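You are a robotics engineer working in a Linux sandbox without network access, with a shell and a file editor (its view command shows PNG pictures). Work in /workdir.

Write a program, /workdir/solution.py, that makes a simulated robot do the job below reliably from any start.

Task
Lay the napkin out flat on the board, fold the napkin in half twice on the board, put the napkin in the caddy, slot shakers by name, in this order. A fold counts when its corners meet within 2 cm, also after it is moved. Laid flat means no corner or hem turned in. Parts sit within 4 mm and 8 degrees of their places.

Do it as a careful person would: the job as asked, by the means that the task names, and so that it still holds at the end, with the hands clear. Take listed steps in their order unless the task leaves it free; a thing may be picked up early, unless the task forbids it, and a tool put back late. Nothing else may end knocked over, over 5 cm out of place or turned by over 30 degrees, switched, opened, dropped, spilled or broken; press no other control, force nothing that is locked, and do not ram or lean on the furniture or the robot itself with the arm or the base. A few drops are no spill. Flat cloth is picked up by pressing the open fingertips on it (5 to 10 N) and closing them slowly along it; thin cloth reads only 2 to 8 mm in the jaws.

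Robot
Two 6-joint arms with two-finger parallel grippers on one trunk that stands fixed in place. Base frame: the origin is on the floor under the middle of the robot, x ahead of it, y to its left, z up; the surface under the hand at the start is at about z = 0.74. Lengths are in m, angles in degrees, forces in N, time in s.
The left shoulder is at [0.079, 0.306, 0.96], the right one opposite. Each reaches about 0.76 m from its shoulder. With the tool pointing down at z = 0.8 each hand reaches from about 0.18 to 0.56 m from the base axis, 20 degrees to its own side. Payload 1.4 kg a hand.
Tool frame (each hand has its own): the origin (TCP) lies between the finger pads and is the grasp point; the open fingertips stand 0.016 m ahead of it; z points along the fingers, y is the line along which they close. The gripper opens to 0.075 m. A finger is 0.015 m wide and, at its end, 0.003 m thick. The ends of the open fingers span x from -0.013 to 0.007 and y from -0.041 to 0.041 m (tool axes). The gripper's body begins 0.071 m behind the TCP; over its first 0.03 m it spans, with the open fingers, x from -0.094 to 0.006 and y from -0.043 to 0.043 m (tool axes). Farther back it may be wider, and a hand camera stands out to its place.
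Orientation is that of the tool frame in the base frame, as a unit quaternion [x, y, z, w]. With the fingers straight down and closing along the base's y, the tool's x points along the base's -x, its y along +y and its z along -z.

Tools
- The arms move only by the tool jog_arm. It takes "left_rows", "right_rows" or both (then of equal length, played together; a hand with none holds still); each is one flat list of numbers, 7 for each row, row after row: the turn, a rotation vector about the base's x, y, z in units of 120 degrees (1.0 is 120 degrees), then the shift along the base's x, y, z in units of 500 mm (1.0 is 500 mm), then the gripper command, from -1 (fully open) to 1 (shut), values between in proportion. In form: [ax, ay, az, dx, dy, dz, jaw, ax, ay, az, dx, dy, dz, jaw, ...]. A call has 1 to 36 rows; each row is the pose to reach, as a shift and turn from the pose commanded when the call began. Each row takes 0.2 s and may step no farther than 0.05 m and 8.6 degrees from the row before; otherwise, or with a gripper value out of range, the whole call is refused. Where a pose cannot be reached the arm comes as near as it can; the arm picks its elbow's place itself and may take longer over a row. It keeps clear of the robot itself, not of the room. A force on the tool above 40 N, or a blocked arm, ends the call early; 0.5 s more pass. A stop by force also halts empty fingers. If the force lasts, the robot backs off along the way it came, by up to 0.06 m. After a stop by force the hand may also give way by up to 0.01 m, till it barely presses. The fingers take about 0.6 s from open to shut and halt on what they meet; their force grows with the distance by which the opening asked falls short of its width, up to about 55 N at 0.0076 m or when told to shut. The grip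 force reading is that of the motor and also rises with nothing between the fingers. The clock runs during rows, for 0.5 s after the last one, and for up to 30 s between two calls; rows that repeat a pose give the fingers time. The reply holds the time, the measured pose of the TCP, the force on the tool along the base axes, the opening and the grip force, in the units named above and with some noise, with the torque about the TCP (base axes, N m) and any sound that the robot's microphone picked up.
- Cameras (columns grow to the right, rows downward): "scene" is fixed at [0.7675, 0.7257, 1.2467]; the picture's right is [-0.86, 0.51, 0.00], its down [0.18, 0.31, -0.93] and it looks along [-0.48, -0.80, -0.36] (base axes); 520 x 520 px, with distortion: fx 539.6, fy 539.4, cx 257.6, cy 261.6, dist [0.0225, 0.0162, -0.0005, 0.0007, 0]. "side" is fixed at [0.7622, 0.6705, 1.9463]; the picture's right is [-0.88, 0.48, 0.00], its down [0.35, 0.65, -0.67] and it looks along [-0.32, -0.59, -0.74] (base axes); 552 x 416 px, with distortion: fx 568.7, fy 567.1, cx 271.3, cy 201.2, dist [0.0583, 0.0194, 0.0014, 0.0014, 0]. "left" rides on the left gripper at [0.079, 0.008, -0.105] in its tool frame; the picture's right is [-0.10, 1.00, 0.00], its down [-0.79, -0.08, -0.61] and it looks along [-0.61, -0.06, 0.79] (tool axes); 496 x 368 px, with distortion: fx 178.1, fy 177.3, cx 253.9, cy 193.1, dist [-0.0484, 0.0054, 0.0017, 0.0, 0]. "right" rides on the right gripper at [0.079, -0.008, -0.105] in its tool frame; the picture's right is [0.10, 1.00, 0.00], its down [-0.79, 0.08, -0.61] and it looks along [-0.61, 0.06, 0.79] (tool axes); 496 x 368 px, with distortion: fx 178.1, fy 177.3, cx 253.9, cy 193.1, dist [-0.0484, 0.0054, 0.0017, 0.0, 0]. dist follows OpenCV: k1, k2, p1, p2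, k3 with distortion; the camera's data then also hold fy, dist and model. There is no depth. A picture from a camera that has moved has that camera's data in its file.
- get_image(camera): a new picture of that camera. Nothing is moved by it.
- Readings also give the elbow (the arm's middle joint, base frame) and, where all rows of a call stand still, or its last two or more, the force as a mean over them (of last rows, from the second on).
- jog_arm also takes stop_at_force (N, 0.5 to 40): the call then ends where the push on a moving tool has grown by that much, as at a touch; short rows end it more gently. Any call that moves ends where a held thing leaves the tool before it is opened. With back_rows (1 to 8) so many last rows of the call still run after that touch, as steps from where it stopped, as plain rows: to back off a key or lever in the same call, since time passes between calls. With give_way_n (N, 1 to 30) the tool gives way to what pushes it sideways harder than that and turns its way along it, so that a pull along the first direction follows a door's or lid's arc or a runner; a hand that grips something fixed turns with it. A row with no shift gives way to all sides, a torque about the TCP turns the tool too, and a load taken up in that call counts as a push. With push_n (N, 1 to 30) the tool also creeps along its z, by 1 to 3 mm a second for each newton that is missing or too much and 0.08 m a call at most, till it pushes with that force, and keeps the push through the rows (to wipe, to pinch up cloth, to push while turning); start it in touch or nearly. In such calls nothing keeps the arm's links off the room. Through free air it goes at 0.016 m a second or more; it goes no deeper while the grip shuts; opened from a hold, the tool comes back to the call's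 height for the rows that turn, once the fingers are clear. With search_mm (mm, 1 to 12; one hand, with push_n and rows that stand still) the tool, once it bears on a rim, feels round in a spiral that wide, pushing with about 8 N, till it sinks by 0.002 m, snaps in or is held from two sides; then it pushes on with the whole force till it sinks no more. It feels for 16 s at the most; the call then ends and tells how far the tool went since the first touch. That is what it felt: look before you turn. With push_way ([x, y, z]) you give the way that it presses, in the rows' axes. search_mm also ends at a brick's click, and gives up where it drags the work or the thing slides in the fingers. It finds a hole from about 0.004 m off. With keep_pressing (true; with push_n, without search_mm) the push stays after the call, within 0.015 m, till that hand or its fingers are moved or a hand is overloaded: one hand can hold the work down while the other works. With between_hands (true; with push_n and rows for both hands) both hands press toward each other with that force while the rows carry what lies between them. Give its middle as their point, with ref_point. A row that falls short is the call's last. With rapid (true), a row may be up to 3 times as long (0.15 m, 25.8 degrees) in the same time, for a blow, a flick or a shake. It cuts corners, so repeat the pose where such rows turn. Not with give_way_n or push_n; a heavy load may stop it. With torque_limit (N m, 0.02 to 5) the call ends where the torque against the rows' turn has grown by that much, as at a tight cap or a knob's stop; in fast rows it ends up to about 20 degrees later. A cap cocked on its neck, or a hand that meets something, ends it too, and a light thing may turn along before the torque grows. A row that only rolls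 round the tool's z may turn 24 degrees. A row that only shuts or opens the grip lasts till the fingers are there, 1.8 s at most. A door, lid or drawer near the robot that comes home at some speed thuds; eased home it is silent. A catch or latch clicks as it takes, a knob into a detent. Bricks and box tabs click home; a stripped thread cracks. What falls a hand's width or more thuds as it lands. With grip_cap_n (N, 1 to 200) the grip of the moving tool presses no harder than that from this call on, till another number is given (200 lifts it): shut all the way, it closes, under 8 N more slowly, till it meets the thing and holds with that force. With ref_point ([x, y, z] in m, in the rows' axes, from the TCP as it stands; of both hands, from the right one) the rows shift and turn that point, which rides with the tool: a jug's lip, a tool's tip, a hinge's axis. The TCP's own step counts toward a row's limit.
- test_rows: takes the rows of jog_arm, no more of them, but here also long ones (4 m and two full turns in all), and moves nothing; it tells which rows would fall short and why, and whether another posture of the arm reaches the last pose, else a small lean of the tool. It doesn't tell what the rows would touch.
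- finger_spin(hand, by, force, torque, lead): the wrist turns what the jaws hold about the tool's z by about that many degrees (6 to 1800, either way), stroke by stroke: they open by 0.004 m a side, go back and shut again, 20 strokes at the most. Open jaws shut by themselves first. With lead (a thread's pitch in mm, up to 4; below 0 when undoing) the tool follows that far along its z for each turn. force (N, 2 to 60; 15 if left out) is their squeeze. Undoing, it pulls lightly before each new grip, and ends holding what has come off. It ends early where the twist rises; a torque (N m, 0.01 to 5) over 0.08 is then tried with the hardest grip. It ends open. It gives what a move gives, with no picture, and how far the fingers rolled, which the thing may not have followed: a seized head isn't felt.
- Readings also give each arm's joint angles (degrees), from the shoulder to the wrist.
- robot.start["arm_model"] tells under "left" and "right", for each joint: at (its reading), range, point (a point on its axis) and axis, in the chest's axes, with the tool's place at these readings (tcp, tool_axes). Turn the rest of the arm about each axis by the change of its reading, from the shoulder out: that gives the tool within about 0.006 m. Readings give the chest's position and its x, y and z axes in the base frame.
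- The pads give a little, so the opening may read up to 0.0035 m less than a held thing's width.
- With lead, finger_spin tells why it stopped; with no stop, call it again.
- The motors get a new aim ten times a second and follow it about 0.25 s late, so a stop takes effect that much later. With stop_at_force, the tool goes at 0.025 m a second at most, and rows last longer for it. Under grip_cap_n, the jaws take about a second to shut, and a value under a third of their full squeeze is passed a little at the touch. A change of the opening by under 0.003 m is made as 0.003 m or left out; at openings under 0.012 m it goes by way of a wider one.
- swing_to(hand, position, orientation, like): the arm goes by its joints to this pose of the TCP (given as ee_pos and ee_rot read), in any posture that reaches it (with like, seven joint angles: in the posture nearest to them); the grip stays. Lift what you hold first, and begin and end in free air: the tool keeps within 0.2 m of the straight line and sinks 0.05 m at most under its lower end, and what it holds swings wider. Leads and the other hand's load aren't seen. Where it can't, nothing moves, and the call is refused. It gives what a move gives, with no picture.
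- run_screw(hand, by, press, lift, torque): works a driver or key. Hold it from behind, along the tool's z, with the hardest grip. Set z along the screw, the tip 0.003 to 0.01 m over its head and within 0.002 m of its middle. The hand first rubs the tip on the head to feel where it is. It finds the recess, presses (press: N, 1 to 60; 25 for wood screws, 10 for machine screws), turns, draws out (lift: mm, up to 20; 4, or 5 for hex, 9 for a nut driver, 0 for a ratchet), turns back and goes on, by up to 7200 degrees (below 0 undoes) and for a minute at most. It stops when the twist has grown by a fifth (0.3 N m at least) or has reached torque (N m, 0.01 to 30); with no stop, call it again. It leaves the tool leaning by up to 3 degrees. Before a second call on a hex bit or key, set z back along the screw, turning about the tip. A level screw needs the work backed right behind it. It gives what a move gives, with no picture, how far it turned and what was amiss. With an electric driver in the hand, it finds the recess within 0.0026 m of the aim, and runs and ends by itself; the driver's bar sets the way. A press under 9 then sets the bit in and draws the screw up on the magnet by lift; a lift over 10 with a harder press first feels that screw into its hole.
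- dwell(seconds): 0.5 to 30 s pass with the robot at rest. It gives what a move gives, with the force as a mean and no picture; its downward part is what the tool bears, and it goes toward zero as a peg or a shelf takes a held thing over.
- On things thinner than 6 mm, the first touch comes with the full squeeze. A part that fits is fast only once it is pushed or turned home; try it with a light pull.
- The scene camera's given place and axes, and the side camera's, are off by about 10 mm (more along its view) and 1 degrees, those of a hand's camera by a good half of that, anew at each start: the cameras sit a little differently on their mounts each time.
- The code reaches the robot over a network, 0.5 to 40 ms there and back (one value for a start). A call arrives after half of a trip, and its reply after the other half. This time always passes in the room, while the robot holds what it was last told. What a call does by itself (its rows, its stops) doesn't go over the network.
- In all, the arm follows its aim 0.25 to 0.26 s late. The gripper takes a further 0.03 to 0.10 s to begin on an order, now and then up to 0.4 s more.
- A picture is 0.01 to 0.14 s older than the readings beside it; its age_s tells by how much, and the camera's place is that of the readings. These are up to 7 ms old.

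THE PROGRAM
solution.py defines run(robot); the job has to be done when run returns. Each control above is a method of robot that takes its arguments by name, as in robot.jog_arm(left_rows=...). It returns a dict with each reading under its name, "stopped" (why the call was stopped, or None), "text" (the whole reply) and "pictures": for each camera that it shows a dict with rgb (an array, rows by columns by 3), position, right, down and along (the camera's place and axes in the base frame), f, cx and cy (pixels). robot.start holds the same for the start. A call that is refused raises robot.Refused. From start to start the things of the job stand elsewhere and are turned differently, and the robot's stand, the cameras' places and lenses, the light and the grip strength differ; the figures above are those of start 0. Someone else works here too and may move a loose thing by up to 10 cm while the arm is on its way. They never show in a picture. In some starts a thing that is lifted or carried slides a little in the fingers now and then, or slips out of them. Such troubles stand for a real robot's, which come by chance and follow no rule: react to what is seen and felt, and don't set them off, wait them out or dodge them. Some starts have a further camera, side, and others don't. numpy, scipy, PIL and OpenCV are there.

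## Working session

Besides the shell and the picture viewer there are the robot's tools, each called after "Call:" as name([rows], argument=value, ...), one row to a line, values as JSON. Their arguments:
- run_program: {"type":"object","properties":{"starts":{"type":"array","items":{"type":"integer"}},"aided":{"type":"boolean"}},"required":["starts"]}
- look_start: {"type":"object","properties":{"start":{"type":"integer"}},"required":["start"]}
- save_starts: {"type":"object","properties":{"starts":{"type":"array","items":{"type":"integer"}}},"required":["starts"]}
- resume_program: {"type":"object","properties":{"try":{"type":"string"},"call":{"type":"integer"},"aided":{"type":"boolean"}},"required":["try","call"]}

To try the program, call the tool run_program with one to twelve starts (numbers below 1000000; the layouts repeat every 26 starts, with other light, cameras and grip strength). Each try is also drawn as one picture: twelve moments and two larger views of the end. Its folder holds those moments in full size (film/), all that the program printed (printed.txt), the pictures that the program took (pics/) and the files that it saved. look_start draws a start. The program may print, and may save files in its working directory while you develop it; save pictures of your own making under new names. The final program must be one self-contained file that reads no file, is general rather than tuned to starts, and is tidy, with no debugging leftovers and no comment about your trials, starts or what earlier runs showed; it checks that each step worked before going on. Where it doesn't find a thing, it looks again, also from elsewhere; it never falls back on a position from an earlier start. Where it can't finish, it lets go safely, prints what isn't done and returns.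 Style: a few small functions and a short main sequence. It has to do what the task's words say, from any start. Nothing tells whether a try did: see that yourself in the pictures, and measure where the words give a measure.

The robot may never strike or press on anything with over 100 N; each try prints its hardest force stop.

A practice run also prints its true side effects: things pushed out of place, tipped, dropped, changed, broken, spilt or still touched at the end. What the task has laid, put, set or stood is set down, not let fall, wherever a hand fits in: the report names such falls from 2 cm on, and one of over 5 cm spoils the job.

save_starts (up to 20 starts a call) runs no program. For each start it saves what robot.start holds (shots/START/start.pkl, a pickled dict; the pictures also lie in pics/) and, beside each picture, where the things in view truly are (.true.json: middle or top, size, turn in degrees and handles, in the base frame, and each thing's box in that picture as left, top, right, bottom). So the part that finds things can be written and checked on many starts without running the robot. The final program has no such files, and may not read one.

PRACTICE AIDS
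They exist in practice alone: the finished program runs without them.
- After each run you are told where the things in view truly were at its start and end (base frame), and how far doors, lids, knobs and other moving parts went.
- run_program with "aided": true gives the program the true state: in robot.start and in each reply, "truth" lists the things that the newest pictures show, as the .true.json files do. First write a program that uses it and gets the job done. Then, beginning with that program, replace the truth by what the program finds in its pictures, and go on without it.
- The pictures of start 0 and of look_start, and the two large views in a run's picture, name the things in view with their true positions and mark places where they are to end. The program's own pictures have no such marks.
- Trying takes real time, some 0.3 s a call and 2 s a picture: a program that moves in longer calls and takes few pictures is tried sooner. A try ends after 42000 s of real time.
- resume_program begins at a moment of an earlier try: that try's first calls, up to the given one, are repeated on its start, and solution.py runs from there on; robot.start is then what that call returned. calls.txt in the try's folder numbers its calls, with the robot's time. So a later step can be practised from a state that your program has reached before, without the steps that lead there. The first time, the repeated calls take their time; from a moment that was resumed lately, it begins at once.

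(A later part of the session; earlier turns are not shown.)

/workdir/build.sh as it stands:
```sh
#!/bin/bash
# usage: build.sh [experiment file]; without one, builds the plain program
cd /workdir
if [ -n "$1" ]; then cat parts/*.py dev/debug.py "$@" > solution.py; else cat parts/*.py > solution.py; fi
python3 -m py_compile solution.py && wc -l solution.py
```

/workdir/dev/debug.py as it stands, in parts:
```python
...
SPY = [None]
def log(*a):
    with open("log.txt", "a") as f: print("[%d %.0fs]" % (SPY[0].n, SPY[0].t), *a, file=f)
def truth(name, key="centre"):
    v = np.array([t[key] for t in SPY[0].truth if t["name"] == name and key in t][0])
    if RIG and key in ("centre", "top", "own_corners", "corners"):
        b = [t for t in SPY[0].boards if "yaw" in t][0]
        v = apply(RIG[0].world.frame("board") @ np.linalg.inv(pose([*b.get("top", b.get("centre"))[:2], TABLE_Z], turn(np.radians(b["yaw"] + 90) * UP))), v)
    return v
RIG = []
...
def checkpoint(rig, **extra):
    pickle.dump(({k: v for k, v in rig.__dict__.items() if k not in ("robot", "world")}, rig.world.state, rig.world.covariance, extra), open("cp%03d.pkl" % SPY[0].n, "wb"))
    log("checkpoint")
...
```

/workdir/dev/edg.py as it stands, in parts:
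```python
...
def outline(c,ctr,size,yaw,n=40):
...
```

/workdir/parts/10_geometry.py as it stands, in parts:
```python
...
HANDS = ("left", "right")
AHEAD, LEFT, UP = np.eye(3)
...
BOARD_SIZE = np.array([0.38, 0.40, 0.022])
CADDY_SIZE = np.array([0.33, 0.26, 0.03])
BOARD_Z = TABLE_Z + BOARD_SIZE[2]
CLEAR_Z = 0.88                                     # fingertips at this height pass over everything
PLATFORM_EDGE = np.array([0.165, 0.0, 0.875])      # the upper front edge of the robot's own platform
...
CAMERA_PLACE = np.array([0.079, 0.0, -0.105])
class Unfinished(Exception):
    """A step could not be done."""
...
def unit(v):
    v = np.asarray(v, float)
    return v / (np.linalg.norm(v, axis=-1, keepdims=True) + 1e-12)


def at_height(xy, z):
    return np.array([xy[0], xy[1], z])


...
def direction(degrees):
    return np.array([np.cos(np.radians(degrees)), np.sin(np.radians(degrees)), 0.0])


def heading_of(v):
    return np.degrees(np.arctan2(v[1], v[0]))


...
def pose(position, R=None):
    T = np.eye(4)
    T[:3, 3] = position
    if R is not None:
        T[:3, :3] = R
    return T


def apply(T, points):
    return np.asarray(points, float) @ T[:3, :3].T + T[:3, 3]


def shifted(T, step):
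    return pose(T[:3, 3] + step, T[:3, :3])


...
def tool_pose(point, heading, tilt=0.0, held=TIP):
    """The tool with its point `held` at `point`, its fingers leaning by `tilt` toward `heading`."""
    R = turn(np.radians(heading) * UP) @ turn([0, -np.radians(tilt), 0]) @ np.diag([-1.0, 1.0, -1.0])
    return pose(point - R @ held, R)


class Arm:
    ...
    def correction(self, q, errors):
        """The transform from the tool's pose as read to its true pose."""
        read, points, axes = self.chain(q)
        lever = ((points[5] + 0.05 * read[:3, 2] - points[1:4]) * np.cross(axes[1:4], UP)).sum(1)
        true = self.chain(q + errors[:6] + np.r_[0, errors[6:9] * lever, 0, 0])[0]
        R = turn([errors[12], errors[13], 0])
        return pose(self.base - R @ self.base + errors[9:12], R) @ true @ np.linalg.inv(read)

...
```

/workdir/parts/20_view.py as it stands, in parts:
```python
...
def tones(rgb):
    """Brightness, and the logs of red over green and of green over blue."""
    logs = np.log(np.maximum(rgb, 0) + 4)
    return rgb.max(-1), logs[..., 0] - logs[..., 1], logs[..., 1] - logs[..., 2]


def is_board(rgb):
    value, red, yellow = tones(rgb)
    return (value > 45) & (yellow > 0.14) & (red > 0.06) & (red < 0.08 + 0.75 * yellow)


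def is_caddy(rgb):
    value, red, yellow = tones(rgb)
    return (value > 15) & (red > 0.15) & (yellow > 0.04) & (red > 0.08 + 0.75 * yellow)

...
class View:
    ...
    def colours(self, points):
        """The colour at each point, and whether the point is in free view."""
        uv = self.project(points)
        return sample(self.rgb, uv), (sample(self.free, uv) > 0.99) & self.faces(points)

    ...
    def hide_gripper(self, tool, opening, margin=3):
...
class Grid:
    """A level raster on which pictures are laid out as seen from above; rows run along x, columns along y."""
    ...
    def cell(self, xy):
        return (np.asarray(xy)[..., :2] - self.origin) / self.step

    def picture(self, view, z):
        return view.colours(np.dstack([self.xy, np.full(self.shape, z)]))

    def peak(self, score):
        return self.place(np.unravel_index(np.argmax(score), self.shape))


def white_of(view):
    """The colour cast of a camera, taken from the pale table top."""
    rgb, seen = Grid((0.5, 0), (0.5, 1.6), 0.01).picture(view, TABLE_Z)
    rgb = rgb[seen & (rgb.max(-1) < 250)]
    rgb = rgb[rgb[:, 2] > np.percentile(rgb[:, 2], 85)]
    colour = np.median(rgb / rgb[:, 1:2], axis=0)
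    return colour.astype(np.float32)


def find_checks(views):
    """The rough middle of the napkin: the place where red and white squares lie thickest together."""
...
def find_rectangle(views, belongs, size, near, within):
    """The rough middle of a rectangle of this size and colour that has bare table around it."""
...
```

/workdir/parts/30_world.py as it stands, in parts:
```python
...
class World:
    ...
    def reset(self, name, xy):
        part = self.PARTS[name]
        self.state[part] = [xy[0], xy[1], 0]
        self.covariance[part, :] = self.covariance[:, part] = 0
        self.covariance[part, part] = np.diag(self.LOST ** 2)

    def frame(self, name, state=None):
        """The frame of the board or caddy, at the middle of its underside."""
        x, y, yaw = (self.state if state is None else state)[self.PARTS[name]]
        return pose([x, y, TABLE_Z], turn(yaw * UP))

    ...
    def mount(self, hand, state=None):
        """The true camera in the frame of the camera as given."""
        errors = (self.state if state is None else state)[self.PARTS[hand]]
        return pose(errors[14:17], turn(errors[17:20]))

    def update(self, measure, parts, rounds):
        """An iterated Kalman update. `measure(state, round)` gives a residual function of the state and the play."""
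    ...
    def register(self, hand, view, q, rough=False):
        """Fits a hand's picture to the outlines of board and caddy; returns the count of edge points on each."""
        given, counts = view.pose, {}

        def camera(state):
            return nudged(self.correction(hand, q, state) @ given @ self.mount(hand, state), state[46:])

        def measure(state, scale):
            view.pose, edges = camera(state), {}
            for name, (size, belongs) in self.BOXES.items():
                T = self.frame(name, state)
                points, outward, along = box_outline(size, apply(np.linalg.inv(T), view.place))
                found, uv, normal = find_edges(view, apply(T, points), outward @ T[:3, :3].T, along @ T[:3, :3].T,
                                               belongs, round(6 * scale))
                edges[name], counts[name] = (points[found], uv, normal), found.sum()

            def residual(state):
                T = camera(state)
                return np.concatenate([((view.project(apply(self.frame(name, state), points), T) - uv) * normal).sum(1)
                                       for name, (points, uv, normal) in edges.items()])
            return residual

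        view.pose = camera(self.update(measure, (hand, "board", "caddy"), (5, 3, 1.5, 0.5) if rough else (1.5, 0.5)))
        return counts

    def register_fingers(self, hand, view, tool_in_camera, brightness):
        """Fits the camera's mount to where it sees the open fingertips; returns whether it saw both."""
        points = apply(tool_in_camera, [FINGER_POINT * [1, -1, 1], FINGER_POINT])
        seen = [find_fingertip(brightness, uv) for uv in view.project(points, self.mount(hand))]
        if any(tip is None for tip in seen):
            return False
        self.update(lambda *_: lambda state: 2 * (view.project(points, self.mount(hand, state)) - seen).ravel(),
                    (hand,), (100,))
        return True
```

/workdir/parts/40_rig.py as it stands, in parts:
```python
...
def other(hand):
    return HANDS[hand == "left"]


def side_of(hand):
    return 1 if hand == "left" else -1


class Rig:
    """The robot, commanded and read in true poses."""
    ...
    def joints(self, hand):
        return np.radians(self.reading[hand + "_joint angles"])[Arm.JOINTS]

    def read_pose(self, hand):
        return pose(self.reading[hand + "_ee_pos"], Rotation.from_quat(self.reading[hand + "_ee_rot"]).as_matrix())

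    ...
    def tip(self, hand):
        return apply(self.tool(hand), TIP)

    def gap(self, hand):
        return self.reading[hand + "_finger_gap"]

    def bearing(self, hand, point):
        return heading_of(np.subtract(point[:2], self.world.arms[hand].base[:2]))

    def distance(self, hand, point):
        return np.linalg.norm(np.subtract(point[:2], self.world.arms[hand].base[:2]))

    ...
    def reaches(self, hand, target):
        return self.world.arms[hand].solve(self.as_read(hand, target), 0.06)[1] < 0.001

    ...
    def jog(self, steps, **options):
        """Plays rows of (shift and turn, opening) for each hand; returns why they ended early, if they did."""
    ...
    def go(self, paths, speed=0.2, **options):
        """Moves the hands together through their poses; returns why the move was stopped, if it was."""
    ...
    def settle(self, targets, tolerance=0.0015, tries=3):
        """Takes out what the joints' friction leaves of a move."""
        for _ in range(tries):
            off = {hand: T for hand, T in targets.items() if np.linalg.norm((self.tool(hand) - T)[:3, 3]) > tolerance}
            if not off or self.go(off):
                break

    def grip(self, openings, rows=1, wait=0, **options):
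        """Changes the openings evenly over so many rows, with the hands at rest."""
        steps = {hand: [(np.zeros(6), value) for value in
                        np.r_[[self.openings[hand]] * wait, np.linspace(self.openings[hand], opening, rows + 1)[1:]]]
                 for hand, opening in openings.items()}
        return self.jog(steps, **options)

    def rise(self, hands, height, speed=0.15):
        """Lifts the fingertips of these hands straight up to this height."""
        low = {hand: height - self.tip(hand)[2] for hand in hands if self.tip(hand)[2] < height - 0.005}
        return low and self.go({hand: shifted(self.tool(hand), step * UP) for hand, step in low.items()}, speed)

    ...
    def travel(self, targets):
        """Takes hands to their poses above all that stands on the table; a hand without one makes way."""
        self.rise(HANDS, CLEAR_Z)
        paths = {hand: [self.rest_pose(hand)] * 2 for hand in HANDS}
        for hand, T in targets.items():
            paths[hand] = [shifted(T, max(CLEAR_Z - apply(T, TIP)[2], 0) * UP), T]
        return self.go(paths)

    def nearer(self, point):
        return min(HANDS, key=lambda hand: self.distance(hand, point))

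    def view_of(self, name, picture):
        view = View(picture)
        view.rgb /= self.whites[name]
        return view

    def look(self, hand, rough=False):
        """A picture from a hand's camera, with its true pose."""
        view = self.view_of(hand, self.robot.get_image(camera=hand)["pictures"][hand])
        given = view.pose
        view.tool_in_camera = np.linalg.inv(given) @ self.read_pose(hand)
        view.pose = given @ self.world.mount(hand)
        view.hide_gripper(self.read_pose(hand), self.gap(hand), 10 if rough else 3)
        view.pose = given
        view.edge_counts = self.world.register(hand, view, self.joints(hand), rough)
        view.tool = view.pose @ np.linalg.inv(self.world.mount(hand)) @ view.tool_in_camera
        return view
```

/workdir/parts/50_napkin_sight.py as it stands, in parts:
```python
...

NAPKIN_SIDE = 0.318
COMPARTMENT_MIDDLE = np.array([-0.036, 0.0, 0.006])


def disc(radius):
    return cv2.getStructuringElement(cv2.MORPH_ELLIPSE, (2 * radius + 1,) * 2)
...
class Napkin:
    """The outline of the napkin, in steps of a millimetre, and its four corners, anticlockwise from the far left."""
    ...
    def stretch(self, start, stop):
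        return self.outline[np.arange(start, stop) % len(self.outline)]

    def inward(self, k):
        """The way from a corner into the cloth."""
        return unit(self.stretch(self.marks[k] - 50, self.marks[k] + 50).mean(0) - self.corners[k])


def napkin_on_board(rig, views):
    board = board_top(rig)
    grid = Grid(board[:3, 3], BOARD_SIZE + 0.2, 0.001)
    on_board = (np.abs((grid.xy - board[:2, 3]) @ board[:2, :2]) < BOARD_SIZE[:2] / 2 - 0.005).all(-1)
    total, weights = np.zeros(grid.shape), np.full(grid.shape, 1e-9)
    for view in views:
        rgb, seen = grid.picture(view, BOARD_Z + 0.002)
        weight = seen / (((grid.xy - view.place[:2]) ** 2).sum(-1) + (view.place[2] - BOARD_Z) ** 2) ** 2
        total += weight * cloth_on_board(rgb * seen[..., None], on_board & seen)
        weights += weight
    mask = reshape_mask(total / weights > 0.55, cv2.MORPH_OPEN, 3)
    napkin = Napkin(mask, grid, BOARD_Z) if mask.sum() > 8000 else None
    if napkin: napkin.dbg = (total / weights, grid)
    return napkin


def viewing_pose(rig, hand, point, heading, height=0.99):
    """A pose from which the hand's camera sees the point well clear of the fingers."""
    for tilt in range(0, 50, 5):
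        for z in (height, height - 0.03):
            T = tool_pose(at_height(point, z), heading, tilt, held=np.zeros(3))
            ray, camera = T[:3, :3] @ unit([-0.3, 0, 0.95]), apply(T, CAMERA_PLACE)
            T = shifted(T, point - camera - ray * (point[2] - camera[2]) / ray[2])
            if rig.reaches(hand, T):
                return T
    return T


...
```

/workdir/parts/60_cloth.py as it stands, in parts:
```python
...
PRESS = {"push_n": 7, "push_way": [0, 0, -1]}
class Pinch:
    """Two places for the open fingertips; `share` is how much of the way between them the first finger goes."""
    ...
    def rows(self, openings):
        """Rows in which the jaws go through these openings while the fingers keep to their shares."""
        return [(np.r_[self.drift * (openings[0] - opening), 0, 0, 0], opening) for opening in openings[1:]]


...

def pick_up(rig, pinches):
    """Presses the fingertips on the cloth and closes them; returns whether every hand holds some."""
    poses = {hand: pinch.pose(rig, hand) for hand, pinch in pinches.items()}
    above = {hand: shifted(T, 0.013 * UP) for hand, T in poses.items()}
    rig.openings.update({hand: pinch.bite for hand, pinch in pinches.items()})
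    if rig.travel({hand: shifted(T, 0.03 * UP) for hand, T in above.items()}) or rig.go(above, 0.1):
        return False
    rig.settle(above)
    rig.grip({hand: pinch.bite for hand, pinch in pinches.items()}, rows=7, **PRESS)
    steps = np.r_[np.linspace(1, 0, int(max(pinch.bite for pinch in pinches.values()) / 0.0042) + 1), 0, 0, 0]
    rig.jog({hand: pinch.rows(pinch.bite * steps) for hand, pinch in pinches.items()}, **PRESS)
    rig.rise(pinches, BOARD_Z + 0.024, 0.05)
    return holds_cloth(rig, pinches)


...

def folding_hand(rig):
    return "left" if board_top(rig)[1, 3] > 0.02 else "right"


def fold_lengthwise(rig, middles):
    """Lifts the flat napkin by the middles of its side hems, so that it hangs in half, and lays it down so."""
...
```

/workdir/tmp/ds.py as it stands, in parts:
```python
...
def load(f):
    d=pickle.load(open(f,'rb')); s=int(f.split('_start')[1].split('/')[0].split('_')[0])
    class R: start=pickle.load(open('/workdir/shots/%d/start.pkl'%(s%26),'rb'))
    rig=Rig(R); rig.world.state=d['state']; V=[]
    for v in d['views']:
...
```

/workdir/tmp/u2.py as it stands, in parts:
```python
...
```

```bash
cd /workdir; python3 - <<'E'
def sub(f,a,b):
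    s=open(f).read(); assert s.count(a)==1,(f,a,s.count(a)); open(f,'w').write(s.replace(a,b))
sub('parts/20_view.py','''    rgb = rgb[seen & (rgb.max(-1) < 250)]
    rgb = rgb[rgb[:, 2] > np.percentile(rgb[:, 2], 85)]
    colour = np.median(rgb / rgb[:, 1:2], axis=0)
    return colour.astype(np.float32)
''','''    value, red, yellow = tones(rgb)
    rgb = rgb[seen & (value < 250) & (np.abs(red - 0.05) < 0.2) & (np.abs(yellow - 0.08) < 0.25)]
    if len(rgb) < 20:
        return np.ones(3, np.float32)
    rgb = rgb[rgb[:, 1] >= np.percentile(rgb[:, 1], 60)]
    return np.median(rgb / rgb[:, 1:2], axis=0).astype(np.float32)
''')
sub('parts/30_world.py','''                edges[name], counts[name] = (points[found], uv, normal), found.sum()
''','''                edges[name] = points[found], uv, normal
                counts[name] = found.sum(), view.colours(apply(T, points))[1].sum()
''')
sub('parts/30_world.py','returns the count of edge points on each','returns how many edge points of each were found and in view')
s=open('parts/50_napkin_sight.py').read()
s=s[:s.index('def viewing_pose')].replace("    if napkin: napkin.dbg = (total / weights, grid)\n","").replace('''    napkin = Napkin(mask, grid, BOARD_Z) if mask.sum() > 8000 else None
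    return napkin
''','''    return Napkin(mask, grid, BOARD_Z) if mask.sum() > 8000 else None
''')+'''def see_napkin(rig):
    """Looks at the near and the far half of the board, with the other hand too if that shows no napkin."""
    board = board_top(rig)
    hand = rig.nearer(board[:3, 3])
    for hand in (hand, other(hand)):
        rig.openings[hand] = 0.0
        napkin = napkin_on_board(rig, [rig.look_at(hand, apply(board, x * AHEAD), 0.96) for x in (-0.07, 0.09)])
        if napkin:
            return napkin
    raise Unfinished("the napkin is not to be seen on the board")
'''
open('parts/50_napkin_sight.py','w').write(s)
s=open('parts/40_rig.py').read()
s+='''
    def viewing_pose(self, hand, point, height, heading):
        """A pose from which the hand's camera sees the point well clear of the fingers."""
        for tilt in range(0, 50, 5):
            for z in (height, height - 0.03):
                T = tool_pose(at_height(point, z), heading, tilt, held=np.zeros(3))
                ray, camera = T[:3, :3] @ unit([-0.25, 0, 0.97]), apply(T, CAMERA_PLACE)
                T = shifted(T, point - camera - ray * (point[2] - camera[2]) / ray[2])
                T = shifted(T, max(PLATFORM_EDGE[0] + 0.02 - apply(T, CAMERA_PLACE)[0], 0) * AHEAD)
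                if self.reaches(hand, T):
                    return T
        return T

    def look_at(self, hand, point, height, turned=0, rough=False):
        self.travel({hand: self.viewing_pose(hand, point, height, 0.5 * self.bearing(hand, point) + turned)})
        return self.look(hand, rough)


def board_top(rig):
    return shifted(rig.world.frame("board"), BOARD_SIZE[2] * UP)


def compartment(rig):
    return rig.world.frame("caddy") @ pose(COMPARTMENT_MIDDLE)


def place_roughly(rig, views):
    """Finds the board under the napkin and the caddy beside it; returns whether both were found."""
    napkin = find_checks(views)
    board = None if napkin is None else find_rectangle(views, is_board, BOARD_SIZE, napkin, 0.15)
    caddy = None if board is None else find_rectangle(views, is_caddy, CADDY_SIZE, board, 0.55)
    if caddy is not None:
        rig.world.reset("board", board)
        rig.world.reset("caddy", caddy)
    return caddy is not None


def survey(rig):
    """Finds board and caddy, and calibrates both arms on them."""
    views = [rig.view_of(name, picture) for name, picture in rig.robot.start["pictures"].items()]
    for aim in ((0.42, 0.2), (0.42, -0.2), (0.42, 0.45), (0.42, -0.5), None):
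        if place_roughly(rig, views):
            break
        if aim is None:
            raise Unfinished("board and caddy are not to be seen")
        hand = rig.nearer(aim)
        rig.travel({hand: rig.viewing_pose(hand, at_height(aim, BOARD_Z), 1.0, 0)})
        views.append(rig.picture(hand, 10))
    first = rig.nearer(board_top(rig)[:3, 3])
    for hand in (first, other(first)):
        middle = board_top(rig)[:3, 3]
        rig.travel({hand: rig.viewing_pose(hand, middle, 1.0, 0.7 * rig.bearing(hand, middle))})
        if hand == first:
            place_roughly(rig, [rig.picture(hand, 10)] + views[:1])
        seen = [rig.look(hand, rough=True), rig.look_at(hand, middle, 0.93, -35, rough=True)]
        rig.world.register_fingers(hand, seen[0], np.max([view.rgb.max(2) for view in seen], axis=0))
        rig.look_at(hand, middle, 0.95, 35)
'''
a=s.index('    def look(self'); b=s.index('    def viewing_pose')
s=s[:a]+'''    def picture(self, hand, margin):
        """A picture from a hand's camera, posed as far as the arm's errors are known."""
        view = self.view_of(hand, self.robot.get_image(camera=hand)["pictures"][hand])
        view.given_pose, view.tool_in_camera = view.pose, np.linalg.inv(view.pose) @ self.read_pose(hand)
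        view.pose = view.pose @ self.world.mount(hand)
        view.hide_gripper(self.read_pose(hand), self.gap(hand), margin)
        view.pose = self.world.correction(hand, self.joints(hand)) @ view.pose
        return view

    def look(self, hand, rough=False):
        """A picture from a hand's camera, with its true pose."""
        view = self.picture(hand, 10 if rough else 3)
        view.edge_counts = self.world.register(hand, view, self.joints(hand), rough)
        view.tool = view.pose @ np.linalg.inv(self.world.mount(hand)) @ view.tool_in_camera
        return view

'''+s[b:]
open('parts/40_rig.py','w').write(s)
sub('parts/30_world.py','given, counts = view.pose, {}','given, counts = view.given_pose, {}')
sub('parts/30_world.py','def register_fingers(self, hand, view, tool_in_camera, brightness):','def register_fingers(self, hand, view, brightness):')
sub('parts/30_world.py','points = apply(tool_in_camera,','points = apply(view.tool_in_camera,')
sub('parts/50_napkin_sight.py','''NAPKIN_SIDE = 0.318
COMPARTMENT_MIDDLE = np.array([-0.036, 0.0, 0.006])


''','')
sub('parts/10_geometry.py','BOARD_Z = ','COMPARTMENT_MIDDLE = np.array([-0.036, 0.0, 0.006])\nNAPKIN_SIDE = 0.318\nBOARD_Z = ')
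E
python3 tmp/u2.py | cut -d']' -f7- | tr '\n' ' '; python3 - <<'E'
exec(open('/workdir/tmp/ds.py').read())
rig,V,d,s=load(glob.glob('/workdir/runs/052_start5/k*flat2.pkl')[0]); n=napkin_on_board(rig,V)
print(n.marks,len(n.outline), cv2.contourArea(n.outline[:,:2].astype(np.float32),True))
E
```

```text
 True [1.07 0.89 1.18 0.84 1.1  0.9  1.16 0.84]  True [1.07 0.88 1.1  0.87 1.09 0.87 1.06 0.89]  True [1.08 0.85 0.94 0.91 1.08 0.85 1.08 0.85]  True [1.07 0.86 1.05 0.87 1.06 0.86 1.08 0.85]  True [1.06 0.9  1.07 0.88 1.08 0.88 1.12 0.85]  True [1.07 0.86 1.1  0.86 1.04 0.88 1.1  0.85]  True [1.05 0.88 1.09 0.88 1.08 0.88 1.15 0.85]  True [1.14 0.83 1.1  0.86 1.11 0.87 1.13 0.87]  True [1.1  0.86 1.05 0.88 1.09 0.89 1.22 0.8 ]  True [1.08 0.9  1.08 0.9  1.07 0.9  1.04 0.92]  True [1.06 0.89 1.07 0.88 1.07 0.88 1.05 0.89]  True [1.08 0.88 1.1  0.86 1.24 0.85 1.14 0.86]  True [1.08 0.84 1.06 0.86 1.06 0.86 1.06 0.92]  True [1.11 0.86 1.08 0.86 1.12 0.86 1.1  0.87]  True [1.06 0.87 1.07 0.88 1.01 0.92 1.12 0.86]  True [1.07 0.9  1.09 0.87 1.1  0.88 1.11 0.88]  True [1.08 0.83 1.07 0.83 1.06 0.85 1.05 0.86]  True [1.06 0.86 1.07 0.86 1.11 0.86 1.08 0.87]  True [1.06 0.85 1.07 0.91 1.06 0.89 1.07 0.87]  True [1.08 0.88 1.07 0.89 1.08 0.89 1.11 0.87]  True [1.01 0.91 1.03 0.87 1.11 0.86 1.09 0.87]  True [1.04 0.87 1.07 0.86 1.1  0.85 1.09 0.82]  True [1.11 0.85 1.11 0.86 1.09 0.88 1.11 0.85]  True [1.07 0.88 1.08 0.88 1.09 0.86 1.1  0.89]  True [1.13 0.84 1.1  0.89 1.04 0.92 1.09 0.89]  True [1.08 0.88 1.08 0.87 1.09 0.88 1.1  0.87] [np.int64(607), np.int64(905), np.int64(2), np.int64(301)] 1205 0.08857978852414838
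```

```bash
cd /workdir; python3 - <<'E'
def sub(f,a,b):
    s=open(f).read(); assert s.count(a)==1,(f,a,s.count(a)); open(f,'w').write(s.replace(a,b))
sub('parts/50_napkin_sight.py','''

def napkin_on_board''','''
    def sides(self):
        """The lengths of the left, near, right and far side."""
        return np.linalg.norm(np.roll(self.corners, -1, 0) - self.corners, axis=1)

    def bluntness(self, k):
        """By how much a corner falls short of the point where its two hems would meet."""
        lines = [cv2.fitLine(self.stretch(self.marks[k] + a, self.marks[k] + b)[:, :2].astype(np.float32),
                             cv2.DIST_L2, 0, 0.01, 0.01).ravel() for a, b in ((-70, -25), (25, 70))]
        steps = np.linalg.lstsq(np.c_[lines[0][:2], -lines[1][:2]], lines[1][2:] - lines[0][2:], rcond=None)[0]
        return (self.corners[k, :2] - lines[0][2:] - steps[0] * lines[0][:2]) @ self.inward(k)[:2]

    def is_flat(self):
        return self.area > 0.91 and self.sides().min() > 0.29 and max(map(self.bluntness, range(4))) < 0.012


def napkin_on_board''')
s=open('parts/60_cloth.py').read()
a=s.index('def pick_up'); b=s.index('def folding_hand')
s=s[:a]+'''def corner_pinch(rig, hand, napkin, k):
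    middle = onto_board(rig, napkin.corners[k] + 0.025 * napkin.inward(k), 0.02)
    heading = rig.bearing(hand, middle) * np.clip((rig.distance(hand, middle) - 0.42) / 0.12, 0, 1)
    across = 0.018 * direction(heading + 90)
    return Pinch(middle - across, middle + across, heading)


def pick_up(rig, pinches):
    """Presses the fingertips on the cloth and closes them; returns whether every hand holds some."""
    poses = {hand: pinch.pose(rig, hand) for hand, pinch in pinches.items()}
    above = {hand: shifted(T, 0.013 * UP) for hand, T in poses.items()}
    rig.openings.update({hand: pinch.bite for hand, pinch in pinches.items()})
    if rig.travel({hand: shifted(T, 0.03 * UP) for hand, T in above.items()}) or rig.go(above, 0.1):
        return False
    rig.settle(above)
    rig.grip({hand: pinch.bite for hand, pinch in pinches.items()}, rows=7, **PRESS)
    steps = np.r_[np.linspace(1, 0, int(max(pinch.bite for pinch in pinches.values()) / 0.0042) + 1), 0, 0, 0]
    if rig.jog({hand: pinch.rows(pinch.bite * steps) for hand, pinch in pinches.items()}, **PRESS):
        rig.grip(dict.fromkeys(pinches, 0.0), rows=3)
    rig.rise(pinches, BOARD_Z + 0.024, 0.05)
    return holds_cloth(rig, pinches)


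def holds_cloth(rig, hands):
    return all(0.0006 < rig.gap(hand) < 0.01 for hand in hands)


def let_go(rig, pinches):
    """Brings what the hands still hold down to the board, opens the jaws the way they closed and lifts them away."""
    high = [hand for hand in pinches if holds_cloth(rig, [hand]) and rig.tip(hand)[2] > BOARD_Z + 0.02]
    if high:
        rig.go({hand: tool_pose(onto_board(rig, rig.tip(hand), 0.03) + 0.012 * UP, pinches[hand].heading) for hand in high}, 0.1)
    shut = {hand: pinch for hand, pinch in pinches.items() if rig.openings[hand] == 0}
    if shut:
        rig.jog({hand: pinch.rows(np.r_[0, np.linspace(0.013, pinch.bite, 5), pinch.bite]) for hand, pinch in shut.items()})
    rig.rise(pinches, CLEAR_Z, 0.1)


def carry_between(rig, place, path, width, headings, speed=0.1):
    """Carries an edge of the cloth, `width` long, between both hands along a path in the frame `place`."""
    stopped = rig.go({hand: [tool_pose(apply(place, point + side_of(hand) * width / 2 * LEFT), headings[hand])
                             for point in np.array(path)] for hand in HANDS}, speed)
    return not stopped and holds_cloth(rig, HANDS)


def onto_board(rig, point, margin):
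    """The nearest point of the board's top that keeps this margin to its edges."""
    board, play = board_top(rig), BOARD_SIZE[:2] / 2 - margin
    return apply(board, [*np.clip(apply(np.linalg.inv(board), at_height(point, BOARD_Z))[:2], -play, play), 0])


def place_on_board(rig, size, wished):
    """The frame of the place nearest to `wished` where a cloth of this size lies well on the board."""
    return pose(onto_board(rig, wished, np.divide(size, 2) + 0.016), board_top(rig)[:3, :3])


def draw_corner(rig, napkin, pair, owner):
    """Slides one corner outward to where its owner gets at it, well apart from the other hand's corner."""
    corner, opposite = napkin.corners[pair[owner]], napkin.corners[pair[other(owner)]]
    hand = owner if rig.distance(owner, corner) < 0.63 else rig.nearer(corner)
    grid = Grid(board_top(rig)[:3, 3], BOARD_SIZE - 0.05, 0.005)

    def away(point):
        return np.linalg.norm(grid.xy - point[:2], axis=-1)

    faults = [away(rig.world.arms[owner].base) - 0.58, away(rig.world.arms[hand].base) - 0.61,
              0.26 - side_of(owner) * (grid.xy[..., 1] - opposite[1]),
              np.linalg.norm(corner - napkin.middle) + 0.015 - away(napkin.middle)]
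    goal = at_height(grid.peak(-away(corner) ** 2 - 30 * (np.maximum(faults, 0) ** 2).sum(0)), BOARD_Z)
    pinch = corner_pinch(rig, hand, napkin, pair[owner])
    if pick_up(rig, {hand: pinch}):
        end = goal + 0.025 * unit(napkin.middle - goal)
        rig.go({hand: [tool_pose(end + z * UP, pinch.heading) for z in (0.024, 0.01)]}, 0.08)
    let_go(rig, {hand: pinch})


def shake_out(rig, napkin, pair):
    """Lifts the napkin clear by two corners and lays it down, drawing it toward the robot."""
    pinches = {hand: corner_pinch(rig, hand, napkin, k) for hand, k in pair.items()}
    if pick_up(rig, pinches):
        place, top = place_on_board(rig, NAPKIN_SIDE, (0.38, 0)), NAPKIN_SIDE + 0.005
        path = [(0.05, 0, top), (0.18, 0, top), (0.16, 0, top - 0.045), (0.09, 0, top - 0.105),
                (-0.05, 0, 0.068), (-0.12, 0, 0.023), (-0.14, 0, 0.008)]
        carry_between(rig, place, path, NAPKIN_SIDE - 0.076, dict.fromkeys(HANDS, heading_of(place[:3, 0])))
        for hand, pinch in pinches.items():
            pinch.drift = 0.5 * -side_of(hand) * place[:3, 1]
    let_go(rig, pinches)


def lay_flat(rig):
    """Shakes the napkin out till it lies flat on the board; returns it as it lies."""
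    for _ in range(10):
        napkin = see_napkin(rig)
        if napkin.is_flat():
            return napkin
        far, near = {"left": 0, "right": 3}, {"left": 1, "right": 2}
        pair = near if napkin.area > 0.7 else far
        reach = {hand: rig.distance(hand, napkin.corners[k]) for hand, k in pair.items()}
        if max(reach.values()) > 0.635 or (napkin.corners[pair["left"]] - napkin.corners[pair["right"]])[1] < 0.22:
            owner = max(HANDS, key=reach.get)
            if reach[owner] < 0.635:
                owner = min(HANDS, key=lambda hand: side_of(hand) * (napkin.corners[pair[hand]] - board_top(rig)[:3, 3])[1])
            draw_corner(rig, napkin, pair, owner)
        else:
            shake_out(rig, napkin, pair)
    raise Unfinished("the napkin does not lie flat")


'''+s[b:]
s=s.replace('''def compartment(rig):
    return rig.world.frame("caddy") @ pose(COMPARTMENT_MIDDLE)


''','')
open('parts/60_cloth.py','w').write(s)
E
cat > exp/wrap.py <<'E'
AID = [True]
def note(rig, tag, views, napkin=None, point=None):
    C = None
    if SPY[0].truth:
        C = truth("napkin", "own_corners"); B = board_top(rig)[:3, 3]
        err = [int(1000 * np.linalg.norm((C - p)[:, :2], axis=1).min()) for p in napkin.corners] if napkin else None
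        log("@" + tag, ((C - B) * 1000).round().astype(int).tolist(), "open", truth("napkin", "lies_open"), "err", err)
    if napkin: log("  seen area %.2f" % napkin.area, "sides", (napkin.sides() * 1000).astype(int), "blunt", [int(1000 * napkin.bluntness(k)) for k in range(4)], [tuple(int(k) for c in v.edge_counts.values() for k in c) for v in views])
    pickle.dump(dict(views=[dict(v.__dict__, rgb=v.rgb.astype(np.float16), free=v.free.astype(np.uint8)) for v in views], state=rig.world.state, C=C, open=truth("napkin", "lies_open") if C is not None else 0), open("k%03d_%s.pkl" % (SPY[0].n, tag), "wb"))
    z = BOARD_Z if point is None else point[2]
    g = Grid(board_top(rig)[:3, 3] if point is None else point, (0.44, 0.44) if point is None else (0.3, 0.3), 0.001); P = [g.picture(v, z + 0.002) for v in views]
    w = [s * (1e-6 + np.exp(-np.linalg.norm(g.xy - v.place[:2] - [0.05, 0], axis=-1) / 0.01 + 20)) for (c, s), v in zip(P, views)]
    im = np.clip(sum(c * k[..., None] for (c, s), k in zip(P, w)) / (sum(w)[..., None] + 1e-12), 0, 255).astype(np.uint8)[..., ::-1].copy()
    for c in [] if C is None else C: cv2.circle(im, tuple(int(k) for k in g.cell(c)[::-1]), 4, (0, 255, 0), 1)
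    for c in napkin.corners if napkin else []: cv2.circle(im, tuple(int(k) for k in g.cell(c)[::-1]), 2, (255, 255, 0), -1)
    cv2.imwrite("s%03d_%s.png" % (SPY[0].n, tag), im[::-1, ::-1]); checkpoint(rig)
TAG = ["start"]
_nob = napkin_on_board
def napkin_on_board(rig, views):
    n = _nob(rig, views); RIG[:] = [rig]; note(rig, TAG[0], views, n); return n
_pick_up = pick_up
def pick_up(rig, pinches, *a, **k):
    ok = _pick_up(rig, pinches, *a, **k)
    log("pick", ok, [(h[0], "t%d" % round(np.degrees(np.arccos(-p.pose(rig, h)[2, 2]))), ((rig.tip(h) - p.middle - p.drift * p.bite)[:2] * 1000).round().astype(int).tolist(), rig.gap(h)) for h, p in pinches.items()])
    return ok
def tagged(name):
    f = globals()[name]
    def g(*a, **k):
        TAG[0] = name; return f(*a, **k)
    globals()[name] = g
for name in ("draw_corner", "shake_out", "fold_lengthwise", "fold_across", "slide_into_caddy"): tagged(name)
E
cat > exp/p2.py <<'E'
def experiment(robot):
    rig = Rig(robot); survey(rig)
    b = [t for t in SPY[0].boards if "yaw" in t][0]
    log("board off", ((board_top(rig)[:2, 3] - b.get("top", b.get("centre"))[:2]) * 1000).round(), "yaw %.1f" % (heading_of(board_top(rig)[:3, 0]) - b["yaw"] - 90))
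    n = lay_flat(rig); c = n.corners
    fold_lengthwise(rig, {"left": (c[0] + c[1]) / 2, "right": (c[2] + c[3]) / 2}); see_napkin(rig)
E
./build.sh exp/base.py exp/wrap.py exp/p2.py
```

```text
1030 solution.py
```

Call:
run_program(starts=[12,23,2], aided=true)

```text
start 12: the program ran to its end; ended at 267 s after 159 calls; force stops 1, the hardest at 40 N; side effects: none; picture: runs/054_start12/film.png
truly, at the start (base frame, m): napkin middle [0.54, -0.223, 0.775], its own corners [[0.684, -0.269, 0.776], [0.621, -0.086, 0.763], [0.422, -0.236, 0.763], [0.463, -0.364, 0.763]], 44% lying open; board top [0.509, -0.205, 0.762], turned -90.0 degrees; caddy top [0.453, -0.57, 0.746], turned -90.0 degrees; cheese shaker middle [0.634, 0.085, 0.788], turned 60.0 degrees; chili shaker middle [0.331, 0.137, 0.778], turned -65.0 degrees; basil shaker middle [0.643, 0.159, 0.788], turned -4.0 degrees; garlic shaker middle [0.459, 0.07, 0.788], turned 27.0 degrees; fennel shaker middle [0.48, 0.173, 0.788], turned 136.0 degrees; board middle [0.509, -0.205, 0.751], turned -90.0 degrees; shaker stand middle [0.537, 0.142, 0.753], turned -86.0 degrees
truly, at the end (base frame, m): napkin middle [0.512, -0.249, 0.768], its own corners [[0.56, -0.35, 0.767], [0.618, -0.089, 0.763], [0.367, -0.211, 0.763], [0.493, -0.423, 0.756]], 63% lying open; board top [0.509, -0.205, 0.762], turned -90.0 degrees; caddy top [0.453, -0.57, 0.746], turned -90.0 degrees; cheese shaker middle [0.634, 0.085, 0.788], turned 60.0 degrees; chili shaker middle [0.331, 0.137, 0.778], turned -65.0 degrees; basil shaker middle [0.643, 0.159, 0.788], turned -4.0 degrees; garlic shaker middle [0.459, 0.07, 0.788], turned 27.0 degrees; fennel shaker middle [0.48, 0.173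, 0.788], turned 136.0 degrees; board middle [0.509, -0.205, 0.751], turned -90.0 degrees; caddy middle [0.489, -0.57, 0.755], turned -90.0 degrees

start 23: the program ran to its end; ended at 337 s after 171 calls; force stops 0; side effects: none; picture: runs/054_start23/film.png
truly, at the start (base frame, m): napkin middle [0.338, -0.255, 0.775], its own corners [[0.468, -0.34, 0.776], [0.452, -0.145, 0.763], [0.223, -0.241, 0.763], [0.226, -0.37, 0.763]], 43% lying open; board top [0.346, -0.262, 0.762], turned -90.0 degrees; caddy top [0.303, -0.62, 0.746], turned -90.0 degrees; cheese shaker middle [0.412, 0.017, 0.788], turned 111.0 degrees; chili shaker middle [0.247, 0.064, 0.788], turned -58.0 degrees; basil shaker middle [0.423, 0.079, 0.788], turned -49.0 degrees; garlic shaker middle [0.302, 0.03, 0.788], turned -96.0 degrees; fennel shaker middle [0.365, 0.114, 0.788], turned 113.0 degrees; shaker stand middle [0.376, 0.062, 0.753], turned -96.0 degrees; board middle [0.346, -0.262, 0.751], turned -90.0 degrees; caddy middle [0.339, -0.62, 0.755], turned -90.0 degrees
truly, at the end (base frame, m): napkin middle [0.361, -0.231, 0.767], its own corners [[0.439, -0.28, 0.763], [0.477, -0.103, 0.763], [0.281, -0.08, 0.781], [0.291, -0.296, 0.771]], 61% lying open; board top [0.346, -0.262, 0.762], turned -90.0 degrees; caddy top [0.303, -0.62, 0.746], turned -90.0 degrees; cheese shaker middle [0.412, 0.017, 0.788], turned 111.0 degrees; chili shaker middle [0.247, 0.064, 0.788], turned -58.0 degrees; basil shaker middle [0.423, 0.079, 0.788], turned -49.0 degrees; garlic shaker middle [0.302, 0.03, 0.788], turned -96.0 degrees; fennel shaker middle [0.365, 0.114, 0.788], turned 113.0 degrees; board middle [0.346, -0.262, 0.751], turned -90.0 degrees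; shaker stand middle [0.376, 0.062, 0.753], turned -96.0 degrees

start 2: the program ran to its end; ended at 354 s after 163 calls; force stops 0; side effects: none; picture: runs/054_start2/film.png
truly, at the start (base frame, m): napkin middle [0.481, 0.127, 0.775], its own corners [[0.637, 0.095, 0.763], [0.554, 0.27, 0.763], [0.365, 0.101, 0.765], [0.424, -0.023, 0.763]], 45% lying open; board top [0.515, 0.082, 0.762], turned -90.0 degrees; caddy top [0.453, -0.27, 0.746], turned -90.0 degrees; cheese shaker middle [0.625, 0.342, 0.788], turned 95.0 degrees; chili shaker middle [0.319, 0.401, 0.778], turned -155.0 degrees; basil shaker middle [0.598, 0.429, 0.788], turned 10.0 degrees; garlic shaker middle [0.419, 0.372, 0.788], turned -5.0 degrees; fennel shaker middle [0.486, 0.45, 0.788], turned 114.0 degrees; board middle [0.515, 0.082, 0.751], turned -90.0 degrees; caddy middle [0.489, -0.27, 0.755], turned -90.0 degrees; shaker stand middle [0.518, 0.405, 0.753], turned -88.0 degrees
truly, at the end (base frame, m): napkin middle [0.474, 0.059, 0.766], its own corners [[0.338, -0.095, 0.773], [0.323, 0.196, 0.772], [0.576, 0.211, 0.763], [0.607, -0.098, 0.763]], 87% lying open; board top [0.515, 0.082, 0.762], turned -90.0 degrees; caddy top [0.453, -0.27, 0.746], turned -90.0 degrees; cheese shaker middle [0.625, 0.342, 0.788], turned 95.0 degrees; chili shaker middle [0.319, 0.401, 0.778], turned -155.0 degrees; basil shaker middle [0.598, 0.429, 0.788], turned 10.0 degrees; garlic shaker middle [0.419, 0.372, 0.788], turned -5.0 degrees; fennel shaker middle [0.486, 0.45, 0.788], turned 114.0 degrees; board middle [0.515, 0.082, 0.751], turned -90.0 degrees; caddy middle [0.489, -0.27, 0.755], turned -90.0 degrees; shaker stand middle [0.518, 0.405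, 0.753], turned -88.0 degrees
```

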